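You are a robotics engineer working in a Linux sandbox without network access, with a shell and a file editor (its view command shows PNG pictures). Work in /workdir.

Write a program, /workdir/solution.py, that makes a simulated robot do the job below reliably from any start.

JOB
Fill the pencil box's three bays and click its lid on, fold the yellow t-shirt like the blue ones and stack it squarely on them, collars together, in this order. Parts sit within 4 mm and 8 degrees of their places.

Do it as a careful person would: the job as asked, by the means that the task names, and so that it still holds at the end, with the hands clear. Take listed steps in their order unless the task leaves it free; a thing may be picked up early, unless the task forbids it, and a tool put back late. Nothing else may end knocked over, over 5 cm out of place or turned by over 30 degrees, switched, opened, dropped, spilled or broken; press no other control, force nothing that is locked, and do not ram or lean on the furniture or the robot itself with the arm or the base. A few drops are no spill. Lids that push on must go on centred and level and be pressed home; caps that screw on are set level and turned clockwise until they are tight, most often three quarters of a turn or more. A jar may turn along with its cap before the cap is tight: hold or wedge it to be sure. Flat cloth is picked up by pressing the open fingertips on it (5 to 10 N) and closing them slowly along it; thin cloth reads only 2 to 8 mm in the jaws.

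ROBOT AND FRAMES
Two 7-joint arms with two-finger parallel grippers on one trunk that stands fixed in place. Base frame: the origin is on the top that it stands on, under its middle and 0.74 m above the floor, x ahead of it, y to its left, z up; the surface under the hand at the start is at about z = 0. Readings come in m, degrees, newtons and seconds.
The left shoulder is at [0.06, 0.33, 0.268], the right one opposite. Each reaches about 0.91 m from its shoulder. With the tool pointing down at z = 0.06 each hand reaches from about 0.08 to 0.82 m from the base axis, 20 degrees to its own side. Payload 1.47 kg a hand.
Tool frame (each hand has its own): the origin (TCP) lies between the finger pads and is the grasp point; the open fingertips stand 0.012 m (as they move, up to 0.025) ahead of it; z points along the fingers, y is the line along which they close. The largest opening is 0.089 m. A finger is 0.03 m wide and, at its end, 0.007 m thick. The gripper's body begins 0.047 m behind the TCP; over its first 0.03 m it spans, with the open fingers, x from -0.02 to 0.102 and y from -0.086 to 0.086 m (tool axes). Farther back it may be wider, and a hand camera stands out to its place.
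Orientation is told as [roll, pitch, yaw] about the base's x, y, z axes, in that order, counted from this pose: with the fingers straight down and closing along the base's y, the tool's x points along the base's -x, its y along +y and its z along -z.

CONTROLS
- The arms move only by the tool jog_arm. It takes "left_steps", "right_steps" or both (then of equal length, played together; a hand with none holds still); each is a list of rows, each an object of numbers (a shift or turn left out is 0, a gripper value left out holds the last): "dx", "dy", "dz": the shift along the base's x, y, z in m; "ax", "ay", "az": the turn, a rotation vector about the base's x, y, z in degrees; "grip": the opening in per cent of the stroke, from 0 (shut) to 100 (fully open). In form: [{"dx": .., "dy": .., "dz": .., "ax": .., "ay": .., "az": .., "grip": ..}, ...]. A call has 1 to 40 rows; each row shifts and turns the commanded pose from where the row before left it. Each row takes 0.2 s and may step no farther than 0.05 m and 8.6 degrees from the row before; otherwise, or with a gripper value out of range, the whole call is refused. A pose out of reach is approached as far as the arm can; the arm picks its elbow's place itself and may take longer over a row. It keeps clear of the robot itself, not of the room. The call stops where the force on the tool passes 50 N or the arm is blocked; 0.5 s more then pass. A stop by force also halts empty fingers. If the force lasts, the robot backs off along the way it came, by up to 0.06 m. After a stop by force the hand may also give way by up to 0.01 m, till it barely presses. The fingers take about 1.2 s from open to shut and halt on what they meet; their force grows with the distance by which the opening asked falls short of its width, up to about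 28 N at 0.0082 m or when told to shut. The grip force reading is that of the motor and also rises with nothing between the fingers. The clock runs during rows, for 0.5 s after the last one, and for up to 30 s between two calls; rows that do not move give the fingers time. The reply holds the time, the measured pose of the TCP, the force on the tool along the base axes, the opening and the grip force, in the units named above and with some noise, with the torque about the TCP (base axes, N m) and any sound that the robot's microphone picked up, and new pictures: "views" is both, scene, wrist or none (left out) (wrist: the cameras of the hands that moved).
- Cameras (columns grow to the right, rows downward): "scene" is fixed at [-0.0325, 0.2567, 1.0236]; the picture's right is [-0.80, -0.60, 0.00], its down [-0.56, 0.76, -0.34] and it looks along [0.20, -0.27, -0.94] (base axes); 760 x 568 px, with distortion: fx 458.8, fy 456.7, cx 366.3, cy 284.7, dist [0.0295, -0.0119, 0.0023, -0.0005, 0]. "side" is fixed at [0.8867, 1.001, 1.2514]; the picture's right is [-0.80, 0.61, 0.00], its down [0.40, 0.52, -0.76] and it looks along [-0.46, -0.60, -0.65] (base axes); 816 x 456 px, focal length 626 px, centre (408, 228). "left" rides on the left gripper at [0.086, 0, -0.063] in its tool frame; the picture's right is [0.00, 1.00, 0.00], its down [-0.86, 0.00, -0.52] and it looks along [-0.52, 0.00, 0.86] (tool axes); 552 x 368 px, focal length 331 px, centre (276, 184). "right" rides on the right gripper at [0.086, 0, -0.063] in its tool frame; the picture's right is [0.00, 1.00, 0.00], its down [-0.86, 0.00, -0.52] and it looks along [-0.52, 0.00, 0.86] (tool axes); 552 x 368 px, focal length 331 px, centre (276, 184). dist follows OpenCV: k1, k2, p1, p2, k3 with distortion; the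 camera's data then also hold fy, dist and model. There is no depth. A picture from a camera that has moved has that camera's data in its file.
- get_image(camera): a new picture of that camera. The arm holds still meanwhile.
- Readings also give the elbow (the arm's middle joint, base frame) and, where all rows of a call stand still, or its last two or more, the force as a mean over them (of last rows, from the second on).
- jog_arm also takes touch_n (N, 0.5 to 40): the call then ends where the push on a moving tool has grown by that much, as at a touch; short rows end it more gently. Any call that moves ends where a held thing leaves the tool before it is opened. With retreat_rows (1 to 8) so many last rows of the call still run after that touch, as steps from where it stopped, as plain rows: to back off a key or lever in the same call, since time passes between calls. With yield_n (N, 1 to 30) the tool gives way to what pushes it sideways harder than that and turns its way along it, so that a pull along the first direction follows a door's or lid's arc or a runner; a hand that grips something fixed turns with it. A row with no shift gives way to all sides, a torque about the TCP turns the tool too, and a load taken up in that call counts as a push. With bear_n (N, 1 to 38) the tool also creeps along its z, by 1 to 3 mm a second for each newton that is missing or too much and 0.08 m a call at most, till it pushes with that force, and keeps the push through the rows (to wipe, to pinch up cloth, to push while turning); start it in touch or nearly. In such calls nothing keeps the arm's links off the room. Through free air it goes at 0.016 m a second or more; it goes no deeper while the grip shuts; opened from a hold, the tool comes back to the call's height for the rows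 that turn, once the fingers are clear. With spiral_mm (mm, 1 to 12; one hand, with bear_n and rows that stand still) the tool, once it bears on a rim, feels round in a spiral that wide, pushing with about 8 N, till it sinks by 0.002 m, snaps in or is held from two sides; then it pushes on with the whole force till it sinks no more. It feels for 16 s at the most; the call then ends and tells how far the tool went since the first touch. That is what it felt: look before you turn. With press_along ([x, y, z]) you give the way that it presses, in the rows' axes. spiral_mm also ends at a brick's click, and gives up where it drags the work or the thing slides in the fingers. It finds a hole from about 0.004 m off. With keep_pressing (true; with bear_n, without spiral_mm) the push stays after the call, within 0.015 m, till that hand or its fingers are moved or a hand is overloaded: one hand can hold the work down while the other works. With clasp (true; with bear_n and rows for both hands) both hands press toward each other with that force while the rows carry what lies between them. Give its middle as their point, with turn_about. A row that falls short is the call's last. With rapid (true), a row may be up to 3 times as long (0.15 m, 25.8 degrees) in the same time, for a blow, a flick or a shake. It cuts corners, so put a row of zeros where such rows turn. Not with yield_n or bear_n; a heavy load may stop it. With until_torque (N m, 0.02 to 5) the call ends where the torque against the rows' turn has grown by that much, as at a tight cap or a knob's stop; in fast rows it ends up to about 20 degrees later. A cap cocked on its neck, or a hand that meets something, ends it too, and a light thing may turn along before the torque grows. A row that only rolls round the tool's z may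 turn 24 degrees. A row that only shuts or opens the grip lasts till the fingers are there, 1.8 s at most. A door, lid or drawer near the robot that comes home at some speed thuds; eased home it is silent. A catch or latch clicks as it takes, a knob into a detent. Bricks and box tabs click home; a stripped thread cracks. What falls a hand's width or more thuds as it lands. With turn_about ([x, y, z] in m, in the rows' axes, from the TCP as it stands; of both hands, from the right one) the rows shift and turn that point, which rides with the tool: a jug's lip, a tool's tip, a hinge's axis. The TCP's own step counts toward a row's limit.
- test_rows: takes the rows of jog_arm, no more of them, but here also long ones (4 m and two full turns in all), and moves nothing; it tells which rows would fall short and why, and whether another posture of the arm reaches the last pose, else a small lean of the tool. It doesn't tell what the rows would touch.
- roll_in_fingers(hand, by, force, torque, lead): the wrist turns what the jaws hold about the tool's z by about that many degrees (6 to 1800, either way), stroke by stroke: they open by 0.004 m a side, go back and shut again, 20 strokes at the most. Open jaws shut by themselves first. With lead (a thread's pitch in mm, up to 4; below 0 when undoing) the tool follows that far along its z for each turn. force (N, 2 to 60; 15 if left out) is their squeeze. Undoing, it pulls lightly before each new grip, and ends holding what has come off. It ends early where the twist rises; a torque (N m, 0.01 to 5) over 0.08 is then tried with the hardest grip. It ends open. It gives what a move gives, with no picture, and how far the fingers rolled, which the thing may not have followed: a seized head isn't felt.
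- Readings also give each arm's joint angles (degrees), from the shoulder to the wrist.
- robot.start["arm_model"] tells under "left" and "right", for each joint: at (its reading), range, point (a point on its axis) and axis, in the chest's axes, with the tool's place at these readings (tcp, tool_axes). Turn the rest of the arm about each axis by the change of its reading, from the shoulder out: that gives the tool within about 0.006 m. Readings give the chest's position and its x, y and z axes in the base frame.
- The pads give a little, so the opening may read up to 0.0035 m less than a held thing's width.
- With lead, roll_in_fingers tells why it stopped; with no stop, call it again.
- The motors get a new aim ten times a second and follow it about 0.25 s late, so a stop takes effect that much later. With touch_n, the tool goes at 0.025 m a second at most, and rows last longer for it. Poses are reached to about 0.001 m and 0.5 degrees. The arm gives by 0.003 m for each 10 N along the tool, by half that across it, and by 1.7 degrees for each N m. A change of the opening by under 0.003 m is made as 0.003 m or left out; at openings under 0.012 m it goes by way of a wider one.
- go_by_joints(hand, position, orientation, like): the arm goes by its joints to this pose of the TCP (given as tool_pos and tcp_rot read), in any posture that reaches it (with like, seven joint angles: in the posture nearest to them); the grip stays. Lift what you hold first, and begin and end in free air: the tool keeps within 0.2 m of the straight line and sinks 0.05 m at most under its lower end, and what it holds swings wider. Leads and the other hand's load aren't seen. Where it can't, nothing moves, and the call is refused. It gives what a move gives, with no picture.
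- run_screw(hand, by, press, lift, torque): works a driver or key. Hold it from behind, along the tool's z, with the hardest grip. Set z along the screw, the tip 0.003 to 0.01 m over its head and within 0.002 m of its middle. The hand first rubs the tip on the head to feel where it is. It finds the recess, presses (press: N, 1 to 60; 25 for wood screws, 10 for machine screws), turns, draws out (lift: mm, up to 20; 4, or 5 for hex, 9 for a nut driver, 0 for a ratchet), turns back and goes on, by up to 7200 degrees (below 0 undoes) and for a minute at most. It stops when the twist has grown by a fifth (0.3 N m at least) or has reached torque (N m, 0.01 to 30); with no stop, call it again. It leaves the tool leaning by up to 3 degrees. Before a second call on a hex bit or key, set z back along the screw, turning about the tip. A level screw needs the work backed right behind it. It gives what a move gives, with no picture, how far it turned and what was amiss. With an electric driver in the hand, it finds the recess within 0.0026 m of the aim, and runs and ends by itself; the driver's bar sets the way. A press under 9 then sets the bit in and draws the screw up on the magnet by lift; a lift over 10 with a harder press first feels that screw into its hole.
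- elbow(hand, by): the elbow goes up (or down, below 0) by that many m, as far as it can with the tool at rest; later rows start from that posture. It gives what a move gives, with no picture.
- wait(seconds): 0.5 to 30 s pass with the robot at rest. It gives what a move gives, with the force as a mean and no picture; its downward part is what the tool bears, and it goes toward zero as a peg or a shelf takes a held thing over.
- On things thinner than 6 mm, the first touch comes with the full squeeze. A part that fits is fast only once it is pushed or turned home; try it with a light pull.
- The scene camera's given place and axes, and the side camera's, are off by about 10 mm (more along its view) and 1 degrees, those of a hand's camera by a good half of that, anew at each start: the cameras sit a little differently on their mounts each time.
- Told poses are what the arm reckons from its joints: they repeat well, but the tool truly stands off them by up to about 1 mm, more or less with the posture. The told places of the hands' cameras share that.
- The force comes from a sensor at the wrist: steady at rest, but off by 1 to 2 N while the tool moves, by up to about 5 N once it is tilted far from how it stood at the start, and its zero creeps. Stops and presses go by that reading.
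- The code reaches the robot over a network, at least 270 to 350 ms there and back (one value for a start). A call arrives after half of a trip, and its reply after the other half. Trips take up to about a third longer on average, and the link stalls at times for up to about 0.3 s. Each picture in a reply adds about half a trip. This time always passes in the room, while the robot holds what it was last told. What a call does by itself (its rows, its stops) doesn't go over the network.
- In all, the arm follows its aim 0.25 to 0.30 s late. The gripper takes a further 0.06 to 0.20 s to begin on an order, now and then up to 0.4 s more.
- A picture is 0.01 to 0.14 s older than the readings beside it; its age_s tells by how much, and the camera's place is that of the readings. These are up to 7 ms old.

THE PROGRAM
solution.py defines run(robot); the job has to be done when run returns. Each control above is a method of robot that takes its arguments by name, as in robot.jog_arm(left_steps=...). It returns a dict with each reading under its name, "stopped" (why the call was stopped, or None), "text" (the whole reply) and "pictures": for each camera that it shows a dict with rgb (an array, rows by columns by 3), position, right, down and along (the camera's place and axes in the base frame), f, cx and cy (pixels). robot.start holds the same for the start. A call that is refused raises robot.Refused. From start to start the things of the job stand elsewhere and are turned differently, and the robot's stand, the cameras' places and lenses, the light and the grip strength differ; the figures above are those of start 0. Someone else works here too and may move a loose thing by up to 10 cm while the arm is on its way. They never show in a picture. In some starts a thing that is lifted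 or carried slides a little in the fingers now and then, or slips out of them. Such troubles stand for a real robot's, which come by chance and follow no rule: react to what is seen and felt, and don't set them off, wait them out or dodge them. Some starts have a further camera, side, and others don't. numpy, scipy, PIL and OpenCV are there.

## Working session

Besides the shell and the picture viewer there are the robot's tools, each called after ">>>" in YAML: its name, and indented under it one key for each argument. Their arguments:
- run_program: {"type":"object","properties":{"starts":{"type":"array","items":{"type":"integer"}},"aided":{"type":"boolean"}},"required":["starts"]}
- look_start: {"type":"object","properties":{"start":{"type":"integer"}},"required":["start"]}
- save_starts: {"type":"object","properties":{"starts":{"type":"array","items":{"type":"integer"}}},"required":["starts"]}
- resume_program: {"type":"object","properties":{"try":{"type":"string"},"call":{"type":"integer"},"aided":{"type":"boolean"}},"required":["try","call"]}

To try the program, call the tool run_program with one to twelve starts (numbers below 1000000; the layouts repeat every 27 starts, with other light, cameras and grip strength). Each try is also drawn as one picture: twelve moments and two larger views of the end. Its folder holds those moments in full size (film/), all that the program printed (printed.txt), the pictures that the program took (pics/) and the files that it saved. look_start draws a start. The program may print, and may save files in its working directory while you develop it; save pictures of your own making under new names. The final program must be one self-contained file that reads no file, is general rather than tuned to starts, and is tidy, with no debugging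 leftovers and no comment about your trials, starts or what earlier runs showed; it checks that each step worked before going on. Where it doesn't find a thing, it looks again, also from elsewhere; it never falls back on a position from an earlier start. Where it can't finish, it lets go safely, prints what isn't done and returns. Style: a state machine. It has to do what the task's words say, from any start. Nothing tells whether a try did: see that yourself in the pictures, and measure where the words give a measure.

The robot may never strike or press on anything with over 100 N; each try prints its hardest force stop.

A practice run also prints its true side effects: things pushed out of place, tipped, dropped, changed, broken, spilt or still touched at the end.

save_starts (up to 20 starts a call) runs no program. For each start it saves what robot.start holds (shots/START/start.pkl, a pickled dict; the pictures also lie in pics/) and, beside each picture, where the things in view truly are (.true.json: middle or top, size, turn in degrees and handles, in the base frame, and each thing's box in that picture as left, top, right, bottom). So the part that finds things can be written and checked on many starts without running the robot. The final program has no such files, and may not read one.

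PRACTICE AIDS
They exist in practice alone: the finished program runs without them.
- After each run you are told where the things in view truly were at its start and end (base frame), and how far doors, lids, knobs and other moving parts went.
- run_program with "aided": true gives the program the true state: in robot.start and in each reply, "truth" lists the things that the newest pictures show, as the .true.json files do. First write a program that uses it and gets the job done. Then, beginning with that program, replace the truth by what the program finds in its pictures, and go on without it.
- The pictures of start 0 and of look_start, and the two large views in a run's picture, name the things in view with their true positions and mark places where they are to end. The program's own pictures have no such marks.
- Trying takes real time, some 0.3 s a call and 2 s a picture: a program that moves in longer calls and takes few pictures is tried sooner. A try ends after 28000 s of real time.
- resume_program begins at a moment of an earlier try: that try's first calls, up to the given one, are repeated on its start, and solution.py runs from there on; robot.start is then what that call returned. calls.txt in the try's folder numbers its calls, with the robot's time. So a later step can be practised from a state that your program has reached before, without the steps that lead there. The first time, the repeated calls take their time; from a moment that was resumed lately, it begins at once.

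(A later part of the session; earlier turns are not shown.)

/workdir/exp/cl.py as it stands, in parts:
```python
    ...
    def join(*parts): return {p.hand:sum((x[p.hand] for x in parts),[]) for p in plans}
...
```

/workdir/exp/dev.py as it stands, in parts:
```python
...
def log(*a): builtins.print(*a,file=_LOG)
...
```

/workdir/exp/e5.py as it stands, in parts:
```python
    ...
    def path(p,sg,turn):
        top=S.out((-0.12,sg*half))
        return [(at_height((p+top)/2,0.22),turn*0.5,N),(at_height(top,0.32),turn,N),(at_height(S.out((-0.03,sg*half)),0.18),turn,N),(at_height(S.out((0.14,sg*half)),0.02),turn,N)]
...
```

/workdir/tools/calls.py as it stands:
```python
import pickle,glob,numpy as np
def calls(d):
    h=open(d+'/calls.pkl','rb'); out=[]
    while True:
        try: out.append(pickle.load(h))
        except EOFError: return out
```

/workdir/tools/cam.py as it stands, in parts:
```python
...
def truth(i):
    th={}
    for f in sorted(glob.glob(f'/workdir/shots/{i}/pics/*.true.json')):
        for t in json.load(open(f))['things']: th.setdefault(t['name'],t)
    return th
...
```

View /workdir/view/a.png

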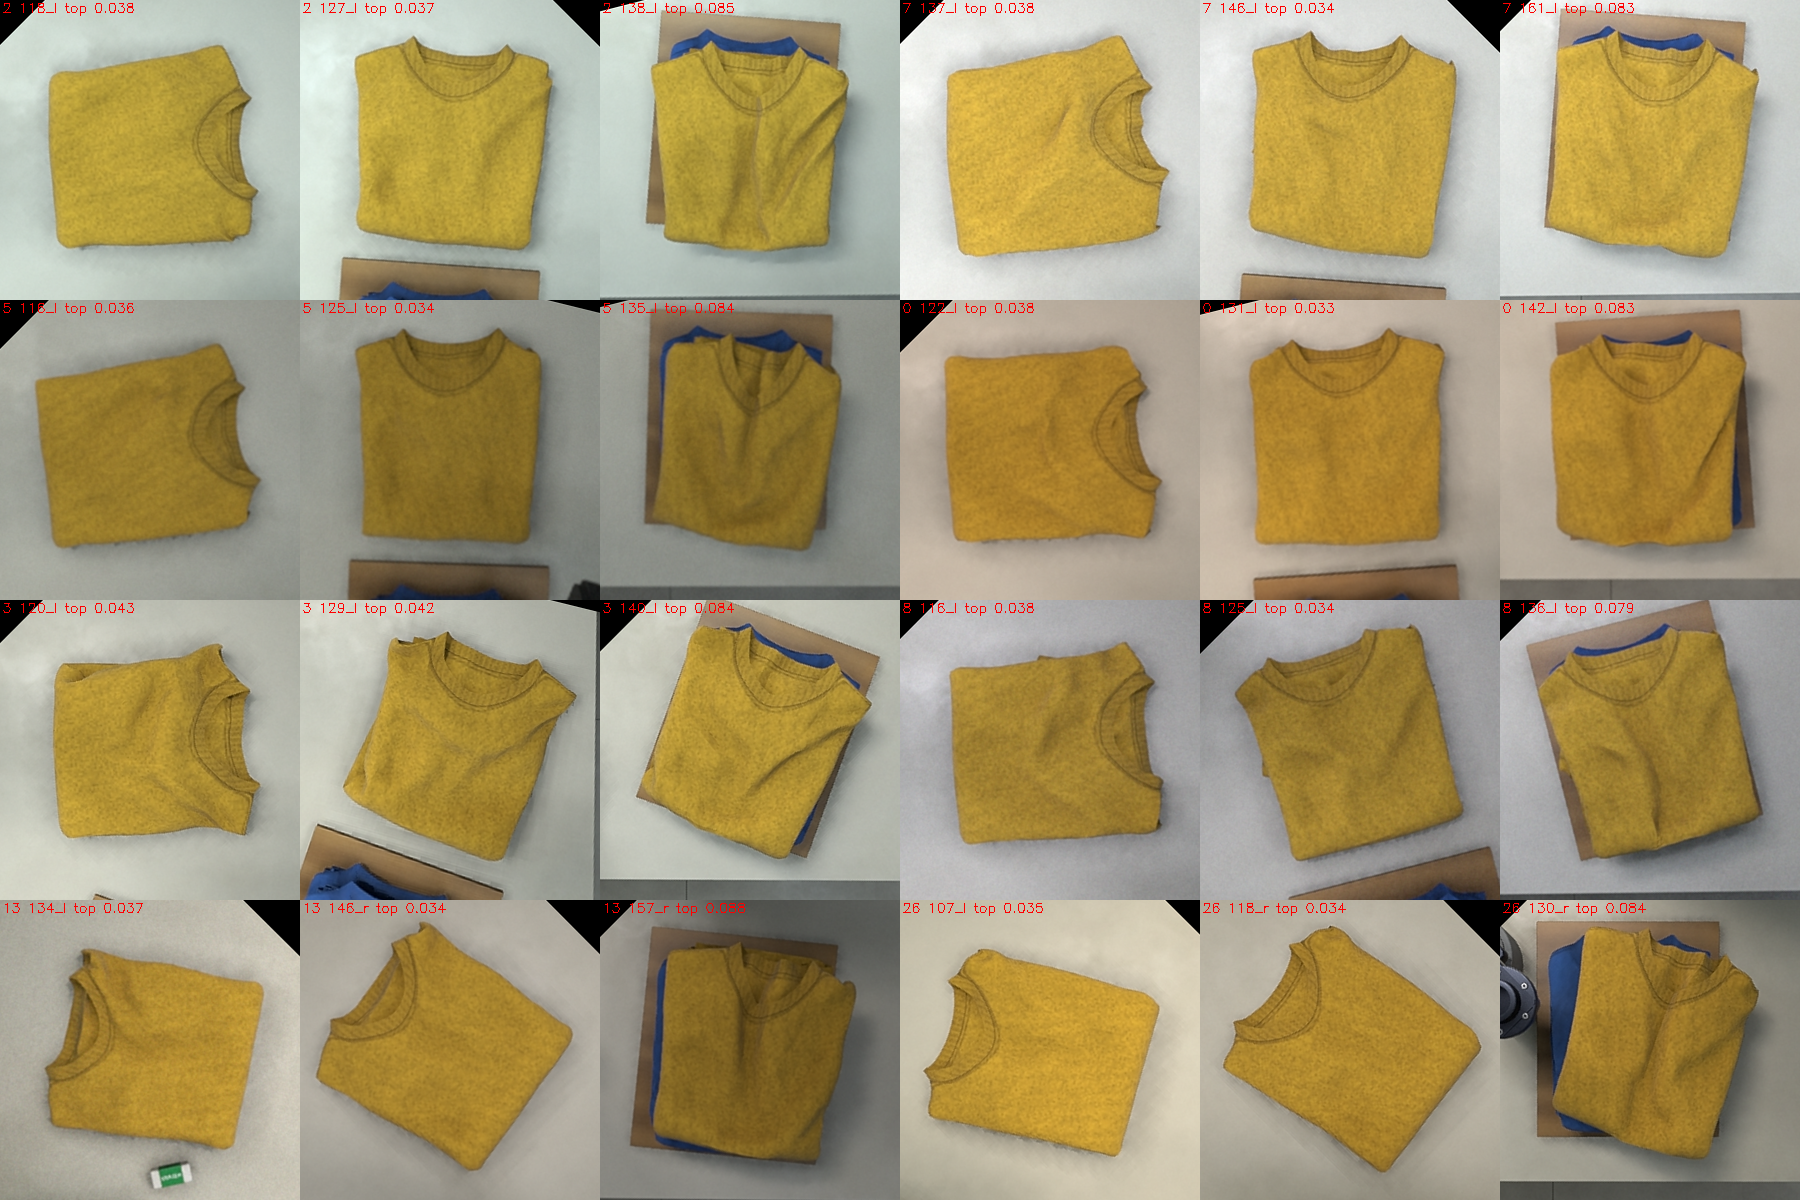

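```bash
cd /workdir && ls runs/021_start26/pics | grep png | tail -14 | tr '\n' ' '; ls runs/021_start26/film; ls runs/021_start13/pics | grep png | tail -14 | tr '\n' ' '; cat tools/m.py; for f in runs/012_start*/log.txt; do grep 'real' $f | tail -1 | cut -c1-50; done
```

```text
085_left.png 085_right.png 085_scene.png 092_right.png 100_left.png 100_right.png 100_scene.png 107_left.png 118_right.png 124_right.png 124_scene.png 125_right.png 125_scene.png 130_right.png 00_0s.png
01_18s.png
02_46s.png
03_64s.png
04_80s.png
05_99s.png
06_104s.png
07_136s.png
08_157s.png
09_188s.png
10_237s.png
11_258s.png
113_left.png 113_right.png 113_scene.png 119_right.png 128_left.png 128_right.png 128_scene.png 134_left.png 146_right.png 151_right.png 151_scene.png 152_right.png 152_scene.png 157_right.png import sys,cv2,numpy as np,glob,os
# usage: m.py out cols width files...
out,cols,w=sys.argv[1],int(sys.argv[2]),int(sys.argv[3])
ims=[]
for f in sys.argv[4:]:
    im=cv2.imread(f); h=int(im.shape[0]*w/im.shape[1])
    im=cv2.resize(im,(w,h),interpolation=cv2.INTER_CUBIC if w>im.shape[1] else cv2.INTER_AREA)
    cv2.putText(im,os.path.basename(f)[:-4],(4,14),0,.5,(0,0,255),1); ims.append(im)
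H=max(i.shape[0] for i in ims)
ims=[np.pad(i,((0,H-i.shape[0]),(0,0),(0,0))) for i in ims]
while len(ims)%cols: ims.append(ims[0]*0)
cv2.imwrite(out,np.vstack([np.hstack(ims[k:k+cols]) for k in range(0,len(ims),cols)]))
  #252 get_image real 0.8 (468) t=None   
  #195 get_image real 1.7 (374) t=None   
  #214 get_image real 1.2 (391) t=None   
  #225 get_image real 1.6 (412) t=None   
  #215 get_image real 1.2 (423) t=None   
  #200 get_image real 1.1 (413) t=None   
  #205 get_image real 1.0 (402) t=None   
  #191 get_image real 1.0 (393) t=None   
  #213 get_image real 1.1 (428) t=None   
  #190 get_image real 1.2 (363) t=None   
  #179 get_image real 1.0 (372) t=None   
  #182 get_image real 1.3 (344) t=None   
```

```bash
cd /workdir && rm -f view/a.png && python3 tools/m.py view/a.png 3 640 runs/021_start26/pics/{124_scene,125_scene,124_right,125_right,130_right,118_right}.png runs/021_start13/pics/{151_scene,151_right,152_right}.png; ls runs/021_start26/ 
```

```text
calls.pkl
calls.txt
film
film.png
log.txt
pics
printed.txt
solution.py
```

View /workdir/view/a.png

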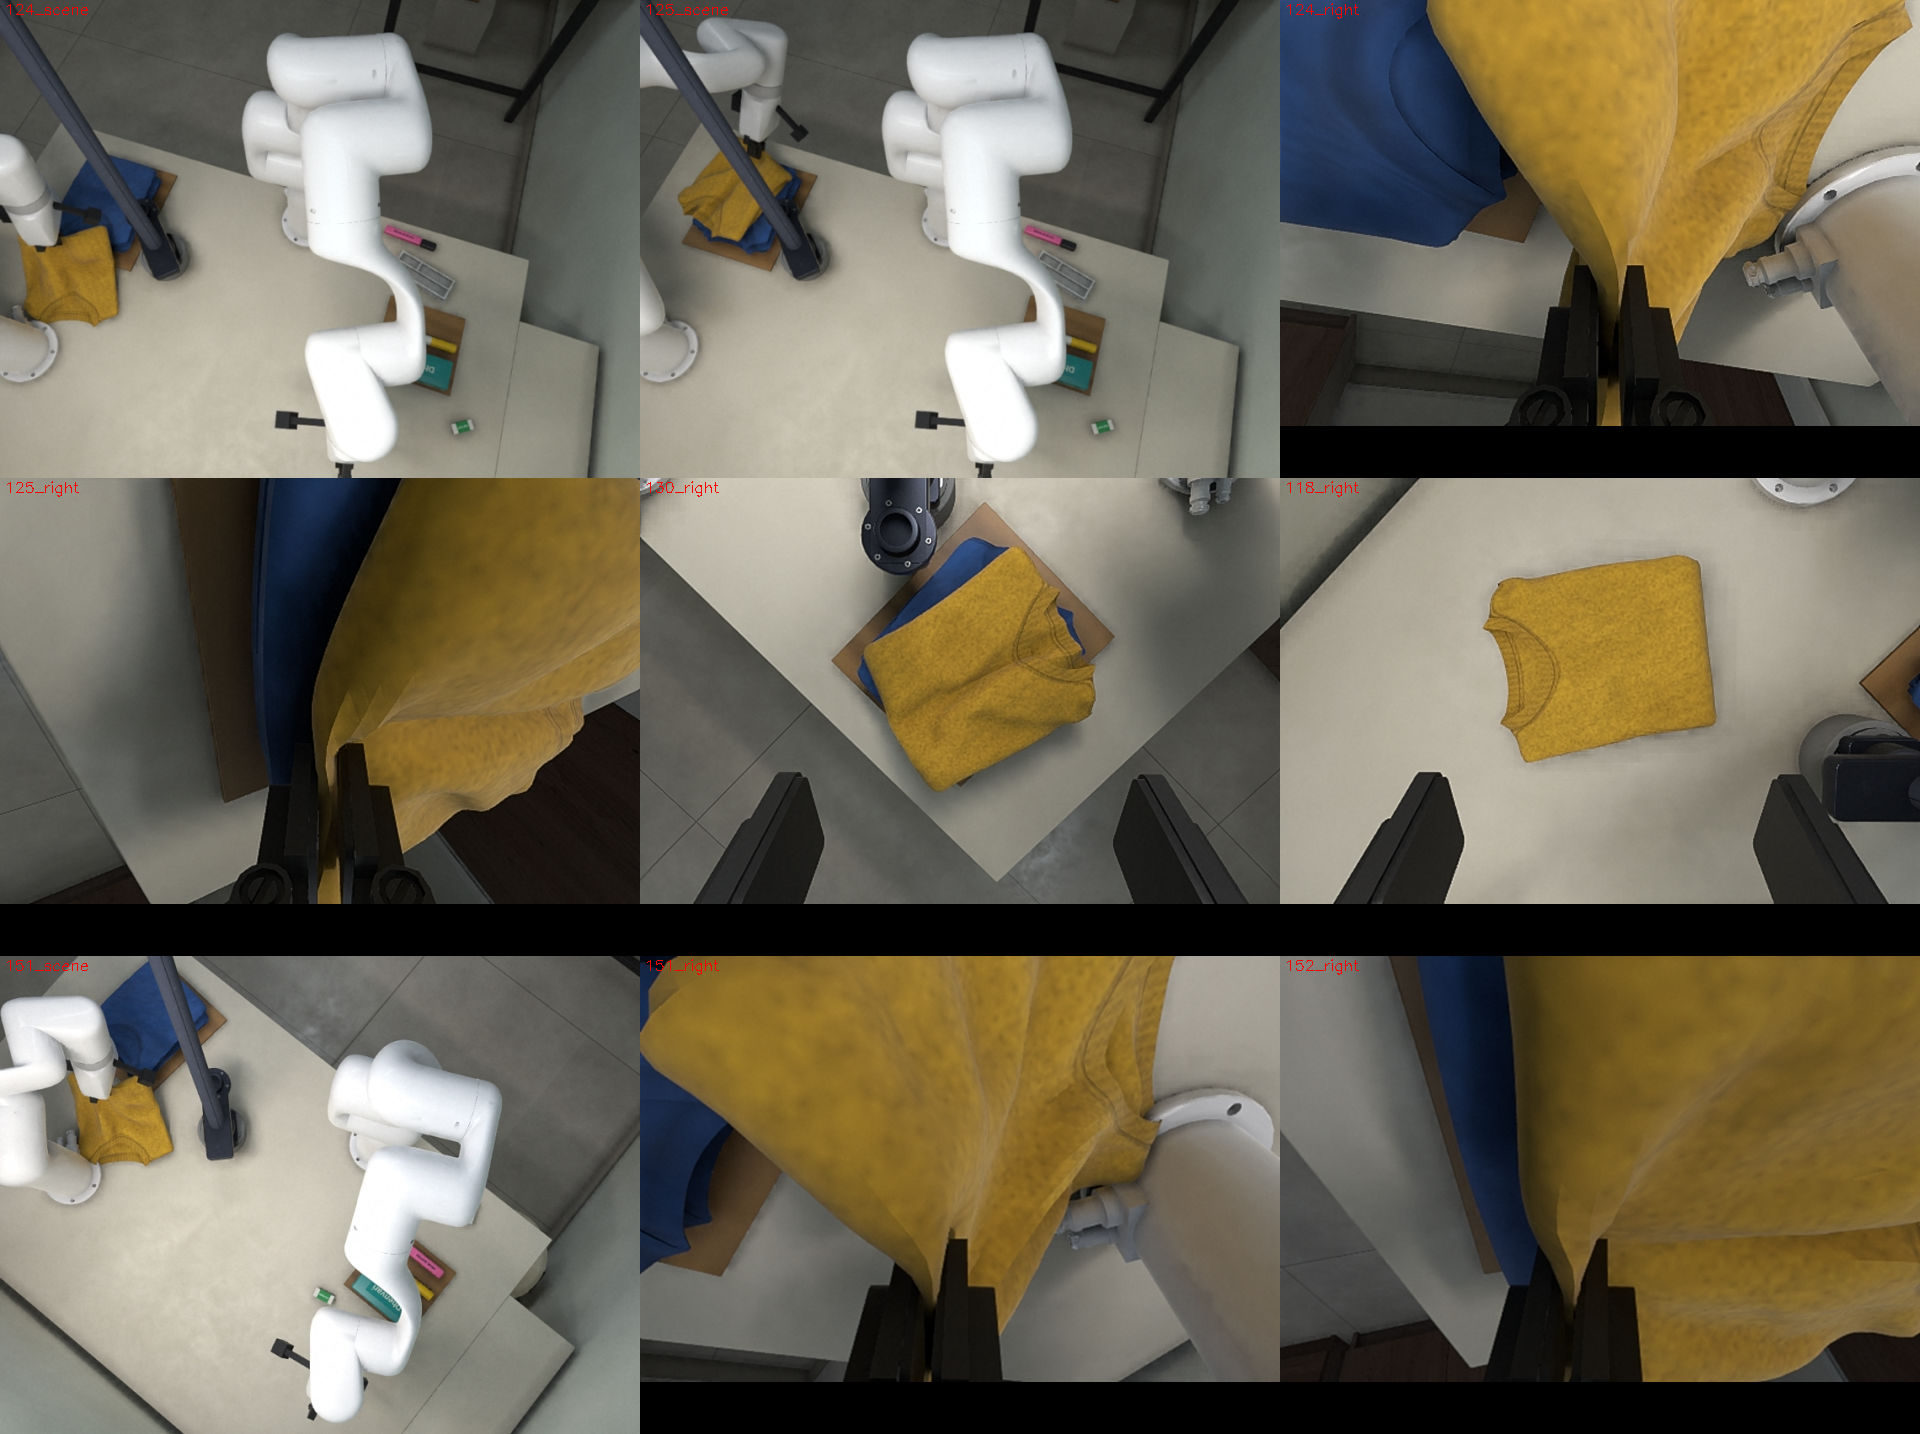

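```bash
cd /workdir && python3 - <<'E'
import sys,glob,os; sys.path.insert(0,'/workdir/tools')
from calls import calls
import numpy as np
for d in sorted(glob.glob('runs/0[01][0-9]_*')+glob.glob('runs/02*')):
    if not os.path.exists(d+'/calls.pkl'): continue
    C=calls(d); last={}
    for n,(c,a,r) in enumerate(C):
        s=r.get('stopped')
        if s and ('left' in s and 'tool' in s and 'held' in s or 'slip' in s): print(d,n,'of',len(C),'STOP',s[:80],[C[n-1][2].get(h+'_gripper_width') for h in('left','right')],[r.get(h+'_gripper_width') for h in('left','right')])
        for t in r.get('truth') or []:
            if t['name'] in('shirt board','pencil box') or (d>'runs/013' and t['name'] not in('yellow t-shirt','folded t-shirt')):
                k=t['name']
                if k in last and np.linalg.norm(np.subtract(t['centre'],last[k][1]))>0.012: print(d,last[k][0],n,'of',len(C),'MOVED',k,np.subtract(t['centre'],last[k][1]).round(3))
                last[k]=n,t['centre']
E
cat runs/021_start4/printed.txt | head; grep -n 'PLANS\|PACKET\|HALF' runs/021_start4/log.txt | cut -c1-40 | tr '\n' ' '
```

```text
runs/009_start8 48 49 of 78 MOVED shirt board [-0.007 -0.015  0.   ]
runs/009_start8 49 51 of 78 MOVED shirt board [0.01  0.007 0.   ]
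runs/012_start33 131 of 225 STOP stopped in row 3 (left hand): the held thing left the tool; the commanded pose i [None, None] [0.0, 0.0887]
runs/017_start13 29 30 of 38 MOVED school eraser [-0.004  0.014 -0.003]
runs/017_start6 42 of 43 STOP stopped in row 2 (left hand): the held thing left the tool; the commanded pose i [0.0907, 0.0888] [0.0888, 0.0888]
runs/018_start0 48 of 54 STOP stopped in row 3 (left hand): the held thing left the tool; the commanded pose i [0.0907, 0.0888] [0.0888, 0.0892]
runs/018_start1 46 of 62 STOP stopped in row 3 (left hand): the held thing left the tool; the commanded pose i [0.0905, 0.0887] [0.0887, 0.0887]
runs/018_start13 20 21 of 73 MOVED school eraser [0.03  0.009 0.   ]
runs/018_start13 52 53 of 73 MOVED school eraser [0.015 0.005 0.   ]
runs/018_start2 47 of 66 STOP stopped in row 3 (left hand): the held thing left the tool; the commanded pose i [0.0902, 0.089] [0.089, 0.089]
runs/018_start6 61 of 67 STOP stopped in row 3 (left hand): the held thing left the tool; the commanded pose i [0.091, 0.0899] [0.0888, 0.0888]
runs/018_start7 47 of 66 STOP stopped in row 3 (left hand): the held thing left the tool; the commanded pose i [0.0909, 0.0889] [0.0889, 0.0889]
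runs/018_start8 49 of 84 STOP stopped in row 3 (left hand): the held thing left the tool; the commanded pose i [0.0899, 0.0887] [0.0887, 0.0887]
runs/019_start13 20 21 of 149 MOVED school eraser [0.021 0.005 0.   ]
runs/020_start13 20 21 of 159 MOVED school eraser [0.025 0.007 0.   ]
runs/021_start13 18 19 of 129 MOVED school eraser [0.024 0.009 0.   ]
runs/021_start4 119 120 of 127 MOVED shirt board [-0.03  -0.026  0.   ]
runs/021_start6 91 of 96 STOP stopped in row 4 (right hand): the held thing left the tool; the commanded pose  [0.0044, 0.0015] [0.003, 0.0004]
9:PLANS [('l', 1.0, 21, [24, 24, 23])] 26:PLANS [('r', 5.6, 0, [0, 17, 62, 47,  49:PLANS [('l', 0.1, 0, [0, 0, 0, 0, 0,  70:PLANS [('l', 0.9, 0, [11, 17, 26, 32, 92:PLANS [('l', 2.3, 0, [23, 25, 28, 46, 111:HALF True 0.4347149251739688 [array( 112:PLANS [('l', 0.5, 0, [12, 12, 12, 20 127:PACKET (-0.4212, 0.2129, 144.5 deg)  129:PLANS [('l', 0.1, 0, [0, 0])] 139:PACKET (-0.4778, 0.3878, -141.0 deg) 141:PLANS [('l', 0.3, 0, [0, 17, 28, 28, 157:PACKET (-0.2575, 0.5507, -144.0 deg) 
```

```bash
cd /workdir && sed -n 139,160p runs/021_start4/log.txt | grep -v 'shirt {' | cut -c1-150; python3 - <<'E'
import sys,glob,os; sys.path.insert(0,'/workdir/tools')
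from calls import calls
import numpy as np
C=calls('runs/021_start4')
for n,(c,a,r) in enumerate(C):
    T=[(t['name'][:8],t['centre'],t.get('yaw')) for t in r.get('truth') or [] if 'shirt' in t['name']]
    if n>108: print(n,c,T)
for d in sorted(glob.glob('runs/01[012]_*')):
    if not os.path.exists(d+'/calls.pkl'): continue
    C=calls(d); last={}
    for n,(c,a,r) in enumerate(C):
        for t in r.get('truth') or []:
            if 'shirt' not in t['name']:
                k=t['name']
                if k in last and np.linalg.norm(np.subtract(t['centre'],last[k][1]))>0.008 and abs(t['centre'][2]-last[k][1][2])<0.008 and t['centre'][2]<0.03: print(d,last[k][0],n,'of',len(C),'MOVED',k,np.subtract(t['centre'],last[k][1]).round(3))
                last[k]=n,t['centre']
E
ls -d runs/01[012]* | tr '\n' ' '
```

```text
PACKET (-0.4778, 0.3878, -141.0 deg) [0.224 0.194] 0.9652919001922925
LINE [ 0.001 -0.017] 0.7500000000000042
PLANS [('l', 0.3, 0, [0, 17, 28, 28, 28, 28])]
  #114 go_by_joints real 3.4 (2087) t=292.9  ('l', [-0.0524, 0.1744, 0.4809], [-0.2, 0.3, -0.1], 0.0888)  
  #115 go_by_joints real 3.1 (2090) t=295.6  ('l', [0.424, 0.2414, 0.4371], [-0.7, -0.5, -0.4], 0.0888)  
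  #116 go_by_joints real 2.9 (2093) t=297.3  ('l', [0.4154, 0.6218, 0.4009], [-0.1, 0.1, -0.4], 0.0888)  
  #117 go_by_joints real 2.1 (2095) t=299.0  ('l', [0.0445, 0.8664, 0.364], [-1.0, -0.1, -0.6], 0.0888)  
  #118 go_by_joints real 2.7 (2098) t=301.8  ('l', [-0.3934, 0.4564, 0.0937], [-0.5, 0.0, -0.3], 0.0888)  
  #119 jog_arm real 2.3 (2100) t=304.2  ('l', [-0.3939, 0.4556, 0.0936], [-0.7, 0.1, -0.4], 0.0496)  
  #120 jog_arm real 8.6 (2109) t=305.7  ('l', [-0.3936, 0.4562, 0.0323], [-0.3, -0.2, 0.0], 0.0496)  
  #121 jog_arm real 29.3 (2138) t=307.6  ('l', [-0.4105, 0.4454, 0.0311], [2.4, 1.8, 9.3], 0.0063)  
  #122 jog_arm real 71.3 (2210) t=311.0  ('l', [-0.1646, 0.6237, 0.0826], [-0.9, -0.4, -0.3], 0.0053)  
  #123 jog_arm real 26.4 (2236) t=313.1  ('l', [-0.1646, 0.6237, 0.0825], [-0.2, -0.1, -0.3], 0.0403)  
  #124 jog_arm real 10.8 (2247) t=314.9  ('l', [-0.1349, 0.6509, 0.163], [-0.4, 0.1, -0.4], 0.0403)  
  #125 go_by_joints real 3.8 (2251) t=318.0  ('l', [-0.2518, 0.6027, 0.3673], [-0.3, 0.3, -0.5], 0.0403)  
  #126 jog_arm real 2.0 (2253) t=319.9  ('l', [-0.2517, 0.6027, 0.3671], [-0.4, 0.2, -0.3], 0.0888)  
  #127 get_image real 1.6 (2254) t=None   
PACKET (-0.2575, 0.5507, -144.0 deg) [0.212 0.2  ] 0.9392881905822787
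ONPILE [ 0.007 -0.001] -3.7499999999999956
109 jog_arm [('yellow t', [-0.464, 0.382, 0.013], None), ('folded t', [-0.264, 0.553, 0.037], 130.0), ('folded t', [-0.272, 0.547, 0.016], 128.0), ('shirt bo', [-0.265, 0.546, 0.003], 129.0)]
110 go_by_joints [('yellow t', [-0.464, 0.382, 0.013], None), ('folded t', [-0.264, 0.553, 0.037], 130.0), ('folded t', [-0.272, 0.547, 0.016], 128.0), ('shirt bo', [-0.265, 0.546, 0.003], 129.0)]
111 jog_arm [('yellow t', [-0.464, 0.382, 0.013], None), ('folded t', [-0.264, 0.553, 0.037], 130.0), ('folded t', [-0.272, 0.547, 0.016], 128.0), ('shirt bo', [-0.265, 0.546, 0.003], 129.0)]
112 get_image [('yellow t', [-0.464, 0.382, 0.013], None), ('folded t', [-0.264, 0.553, 0.037], 130.0), ('folded t', [-0.272, 0.547, 0.016], 128.0), ('shirt bo', [-0.265, 0.546, 0.003], 129.0)]
113 go_by_joints [('yellow t', [-0.464, 0.382, 0.013], None)]
114 go_by_joints [('yellow t', [-0.464, 0.382, 0.013], None)]
115 go_by_joints [('yellow t', [-0.464, 0.382, 0.013], None)]
116 go_by_joints [('yellow t', [-0.464, 0.382, 0.013], None)]
117 go_by_joints [('yellow t', [-0.464, 0.382, 0.013], None), ('folded t', [-0.264, 0.553, 0.037], 130.0), ('folded t', [-0.272, 0.547, 0.016], 128.0), ('shirt bo', [-0.265, 0.546, 0.003], 129.0)]
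118 jog_arm [('yellow t', [-0.464, 0.382, 0.013], None), ('folded t', [-0.264, 0.553, 0.037], 130.0), ('folded t', [-0.272, 0.547, 0.016], 128.0), ('shirt bo', [-0.265, 0.546, 0.003], 129.0)]
119 jog_arm [('yellow t', [-0.464, 0.382, 0.013], None), ('folded t', [-0.272, 0.547, 0.016], 128.0), ('shirt bo', [-0.265, 0.546, 0.003], 129.0), ('folded t', [-0.264, 0.553, 0.037], 130.0)]
120 jog_arm [('yellow t', [-0.466, 0.383, 0.013], None), ('folded t', [-0.303, 0.522, 0.016], 127.0), ('shirt bo', [-0.295, 0.52, 0.003], 128.0), ('folded t', [-0.294, 0.527, 0.037], 129.0)]
121 jog_arm [('yellow t', [-0.241, 0.555, 0.06], None), ('folded t', [-0.289, 0.531, 0.037], 129.0), ('folded t', [-0.303, 0.522, 0.016], 127.0), ('shirt bo', [-0.295, 0.52, 0.003], 128.0)]
122 jog_arm [('yellow t', [-0.241, 0.555, 0.057], None), ('folded t', [-0.289, 0.531, 0.037], 129.0), ('folded t', [-0.303, 0.522, 0.016], 127.0), ('shirt bo', [-0.295, 0.52, 0.003], 128.0)]
123 jog_arm [('yellow t', [-0.241, 0.555, 0.057], None), ('folded t', [-0.289, 0.531, 0.037], 129.0), ('folded t', [-0.303, 0.522, 0.016], 127.0), ('shirt bo', [-0.295, 0.52, 0.003], 128.0)]
124 go_by_joints [('yellow t', [-0.241, 0.555, 0.057], None), ('folded t', [-0.289, 0.531, 0.037], 129.0), ('folded t', [-0.303, 0.522, 0.016], 127.0), ('shirt bo', [-0.295, 0.52, 0.003], 128.0)]
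125 jog_arm [('yellow t', [-0.241, 0.555, 0.057], None), ('folded t', [-0.289, 0.531, 0.037], 129.0), ('folded t', [-0.303, 0.522, 0.016], 127.0), ('shirt bo', [-0.295, 0.52, 0.003], 128.0)]
126 get_image [('yellow t', [-0.241, 0.555, 0.057], None), ('folded t', [-0.289, 0.531, 0.037], 129.0), ('folded t', [-0.303, 0.522, 0.016], 127.0), ('shirt bo', [-0.295, 0.52, 0.003], 128.0)]
runs/010_start26 runs/011_start26 runs/012_start26 runs/012_start27 runs/012_start31 runs/012_start33 runs/012_start39 runs/012_start40 runs/012_start42 runs/012_start44 runs/012_start45 runs/012_start48 runs/012_start50 runs/012_start51 
```

```bash
cd /workdir && python3 - <<'E'
import sys,glob,os,re; sys.path.insert(0,'/workdir/tools')
from calls import calls
import numpy as np
np.set_printoptions(precision=0,suppress=True,linewidth=220)
for s in [1,7,0,8,13,2,4,5,3,12,26]:
    d=f'runs/021_start{s}'; C=calls(d); n=0; marks=[]
    for l in open(d+'/log.txt'):
        if ' real ' in l: n+=1
        elif l.startswith(('HALF','PACKET')): marks.append(n-1)
    Y=lambda k:[t for t in C[k][2]['truth'] if t['name']=='yellow t-shirt'][0]
    a,b=Y(marks[0]),Y(marks[1])
    neck=np.array(a['neck'][:2]); cs=np.array(a['corners'])[:,:2]; o=np.argsort(-np.linalg.norm(cs-neck,axis=1)); hem=cs[o[:2]].mean(0); u=(neck-hem)/np.linalg.norm(neck-hem); R=np.array([u,[-u[1],u[0]]]).T
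    f=lambda x:(((np.array(x)[...,:2]-hem)@R)*1000).round().astype(int).tolist()
    print(s,'neck',f(a['neck']),'->',f(b['neck']),'corners',sorted(f(b['corners'])),'own',sorted(zip(f(a['own_corners']),f(b['own_corners'])))[:2])
E
python3 - <<'E'
import sys; sys.path.insert(0,'/workdir/tools')
from cam import *
for i in range(27):
    T=truth(i); y=T.get('yellow t-shirt'); a=np.radians(135 if T['pencil box lid']['yaw']>0 else -135); R=np.array([[np.cos(a),-np.sin(a)],[np.sin(a),np.cos(a)]])
    f=lambda x:(((np.array(x)[...,:2]-y['centre'][:2])@R)*1000).round().astype(int).tolist()
    print(i,f(y['neck']),f(y['own_corners']),y['top_z'],y['lies_open'])
E
```

```text
1 neck [416, 0] -> [54, 6] corners [[50, -79], [63, 99], [235, -94], [240, 88]] own [([3, -25], [54, -21]), ([22, 30], [74, 25])]
7 neck [421, 0] -> [34, -13] corners [[31, 87], [44, -112], [228, -93], [235, 90]] own [([5, -25], [52, -18]), ([27, -2], [74, -1])]
0 neck [418, 0] -> [35, -14] corners [[33, 86], [44, -105], [230, -109], [234, 78]] own [([9, -33], [55, -39]), ([19, 3], [68, -7])]
8 neck [419, 0] -> [40, 3] corners [[41, 99], [45, -96], [229, -90], [239, 84]] own [([8, -14], [53, -4]), ([26, 11], [68, 15])]
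13 neck [422, 0] -> [47, 17] corners [[41, 99], [54, -92], [237, 108], [246, -66]] own [([27, -31], [72, -15]), ([29, 39], [67, 37])]
2 neck [422, 0] -> [39, 5] corners [[45, -109], [48, 97], [230, -97], [241, 83]] own [([7, -30], [54, -7]), ([29, 14], [80, 9])]
4 neck [423, 0] -> [38, 5] corners [[33, 99], [43, -86], [234, -76], [238, 97]] own [([11, -21], [66, -14]), ([18, 9], [74, 15])]
5 neck [423, 0] -> [25, -2] corners [[30, -105], [32, 80], [226, -101], [239, 77]] own [([8, -31], [54, -4]), ([29, 39], [74, 37])]
3 neck [422, 0] -> [44, 1] corners [[52, 104], [63, -101], [229, -99], [242, 84]] own [([6, -17], [59, -21]), ([40, 39], [92, 33])]
12 neck [422, 0] -> [42, -3] corners [[60, 110], [61, -108], [199, 161], [236, -101]] own [([16, -27], [71, -19]), ([29, 21], [83, 22])]
26 neck [421, 0] -> [20, -11] corners [[24, -110], [30, 80], [232, -98], [238, 68]] own [([14, -39], [60, -40]), ([31, 63], [84, 64])]
0 [23, 84] [[4, -79], [-4, -6], [98, 49], [-77, -54]] 0.111 0.2
1 [38, 78] [[-11, -78], [-5, -6], [106, 30], [-86, -39]] 0.111 0.21
2 [28, 82] [[-1, -80], [-4, -7], [101, 43], [-80, -50]] 0.111 0.21
3 [35, 80] [[-6, -78], [-4, -6], [105, 35], [-84, -43]] 0.111 0.21
4 [28, 82] [[0, -79], [-4, -7], [101, 43], [-80, -50]] 0.111 0.21
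5 [45, 74] [[-17, -78], [-5, -6], [108, 21], [-89, -33]] 0.111 0.2
6 [36, 78] [[-10, -79], [-5, -6], [105, 33], [-86, -42]] 0.111 0.2
7 [49, 71] [[-21, -77], [-6, -6], [110, 15], [-90, -28]] 0.111 0.2
8 [31, 81] [[-4, -80], [-4, -7], [103, 38], [-82, -47]] 0.111 0.2
9 [28, 82] [[0, -79], [-4, -6], [102, 42], [-80, -50]] 0.111 0.21
10 [49, 72] [[-21, -76], [-6, -6], [110, 15], [-91, -27]] 0.111 0.21
11 [28, 83] [[0, -79], [-4, -6], [101, 43], [-80, -50]] 0.111 0.21
12 [47, 74] [[-21, -77], [-6, -6], [108, 18], [-91, -30]] 0.111 0.2
13 [40, 77] [[-13, -79], [-5, -6], [107, 26], [-87, -37]] 0.111 0.21
14 [35, 80] [[-7, -79], [-4, -7], [105, 35], [-83, -44]] 0.111 0.2
15 [49, 73] [[-20, -76], [-5, -5], [110, 16], [-90, -28]] 0.111 0.2
16 [25, 84] [[4, -79], [-3, -7], [100, 49], [-77, -54]] 0.111 0.21
17 [16, 85] [[12, -78], [-3, -7], [94, 57], [-71, -62]] 0.111 0.2
18 [21, 86] [[7, -79], [-4, -6], [97, 53], [-75, -57]] 0.111 0.2
19 [53, 69] [[-26, -74], [-6, -5], [110, 8], [-93, -21]] 0.111 0.21
20 [44, 75] [[-16, -77], [-6, -6], [108, 22], [-88, -33]] 0.111 0.21
21 [47, 74] [[-18, -77], [-4, -6], [110, 19], [-89, -31]] 0.111 0.2
22 [16, 85] [[11, -79], [-3, -8], [93, 58], [-71, -63]] 0.111 0.2
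23 [40, 78] [[-13, -78], [-5, -5], [107, 28], [-86, -37]] 0.111 0.21
24 [45, 74] [[-18, -78], [-6, -6], [108, 19], [-90, -32]] 0.111 0.21
25 [35, 80] [[-7, -79], [-5, -6], [105, 34], [-84, -43]] 0.111 0.21
26 [35, 80] [[-6, -79], [-5, -6], [105, 35], [-83, -44]] 0.111 0.2
```

```bash
cd /workdir && cat > /tmp/sk.py <<'E'
import sys,glob,os,re; sys.path.insert(0,'/workdir/tools')
from calls import calls
import numpy as np
for s in sys.argv[2:]:
    d=f'runs/{sys.argv[1]}_start{s}'; C=calls(d); n=0; marks=[]
    for l in open(d+'/log.txt'):
        if ' real ' in l: n+=1
        elif l.startswith(('PACKET')): marks.append(n-1)
    P=[t for c,a,r in C for t in r.get('truth') or [] if t['name']=='folded t-shirt' and t['centre'][2]>0.03][-1]
    a=np.radians(P['yaw']+90); R=np.array([[np.cos(a),-np.sin(a)],[np.sin(a),np.cos(a)]]); f=lambda x:((np.array(x)[...,:2]-P['centre'][:2])@R)*1000
    out=[]
    for k in marks[-2:]:
        y=[t for t in C[k][2]['truth'] if t['name']=='yellow t-shirt'][0]; c=f(y['corners']); m=c.mean(0); nk=f(y['neck'])
        o=np.argsort(-np.linalg.norm(c-nk,axis=1)); sp=c[o[:2]]; sp=sp[np.argsort(sp[:,1])]; ax=c[o[2:]].mean(0)-sp.mean(0); e=sp[1]-sp[0]; n2=nk-sp.mean(0)
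        out.append('axis %5.1f spine %5.1f neck %5.1f spine mid %s w %d/%d'%(np.degrees(np.arctan2(ax[1],ax[0])),np.degrees(np.arctan2(-e[0],e[1])),np.degrees(np.arctan2(n2[1],n2[0])),sp.mean(0).round(),np.linalg.norm(e),np.linalg.norm(c[o[2]]-c[o[3]])))
    print(s,' | '.join(out))
E
python3 /tmp/sk.py 021 1 2 4 7 5 0 3 8 13 26
```

```text
1 axis  -5.0 spine  -2.1 neck  -3.2 spine mid [181.   2.] w 181/181 | axis  -4.0 spine  -0.4 neck  -2.0 spine mid [-110.   20.] w 170/191
2 axis  -0.5 spine  -3.5 neck  -3.3 spine mid [179.   3.] w 181/208 | axis   1.8 spine   0.9 neck  -0.9 spine mid [-104.   -3.] w 171/203
4 axis  -0.1 spine  -1.9 neck   0.3 spine mid [131.   2.] w 174/188 | axis  -4.7 spine  -6.7 neck  -4.6 spine mid [-142.   13.] w 166/190
7 axis  -0.5 spine  -5.2 neck  -0.2 spine mid [182.   8.] w 184/206 | axis  -3.6 spine  -7.6 neck  -4.4 spine mid [-115.    6.] w 172/206
5 axis   2.1 spine  -1.1 neck  -0.9 spine mid [173.   8.] w 176/188 | axis  -5.2 spine  -9.2 neck -12.9 spine mid [-107.   10.] w 168/170
0 axis  -4.4 spine  -3.5 neck  -2.9 spine mid [182.   3.] w 186/193 | axis  -5.5 spine  -5.7 neck  -5.5 spine mid [-101.   15.] w 174/194
3 axis  -3.3 spine  -4.0 neck  -2.8 spine mid [183.   6.] w 184/205 | axis  -7.6 spine  -7.9 neck  -5.9 spine mid [-105.   18.] w 170/195
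8 axis   2.5 spine   0.7 neck   2.1 spine mid [179.  -0.] w 175/197 | axis   1.5 spine  -1.6 neck   0.9 spine mid [-111.   -0.] w 164/192
13 axis  61.7 spine  59.3 neck  58.2 spine mid [277. 332.] w 173/195 | axis  -2.9 spine  -4.3 neck  -8.0 spine mid [-96. -10.] w 165/189
26 axis  53.3 spine  51.0 neck  52.3 spine mid [288. 200.] w 165/191 | axis -15.1 spine -17.3 neck -19.0 spine mid [-105.    4.] w 164/194
```

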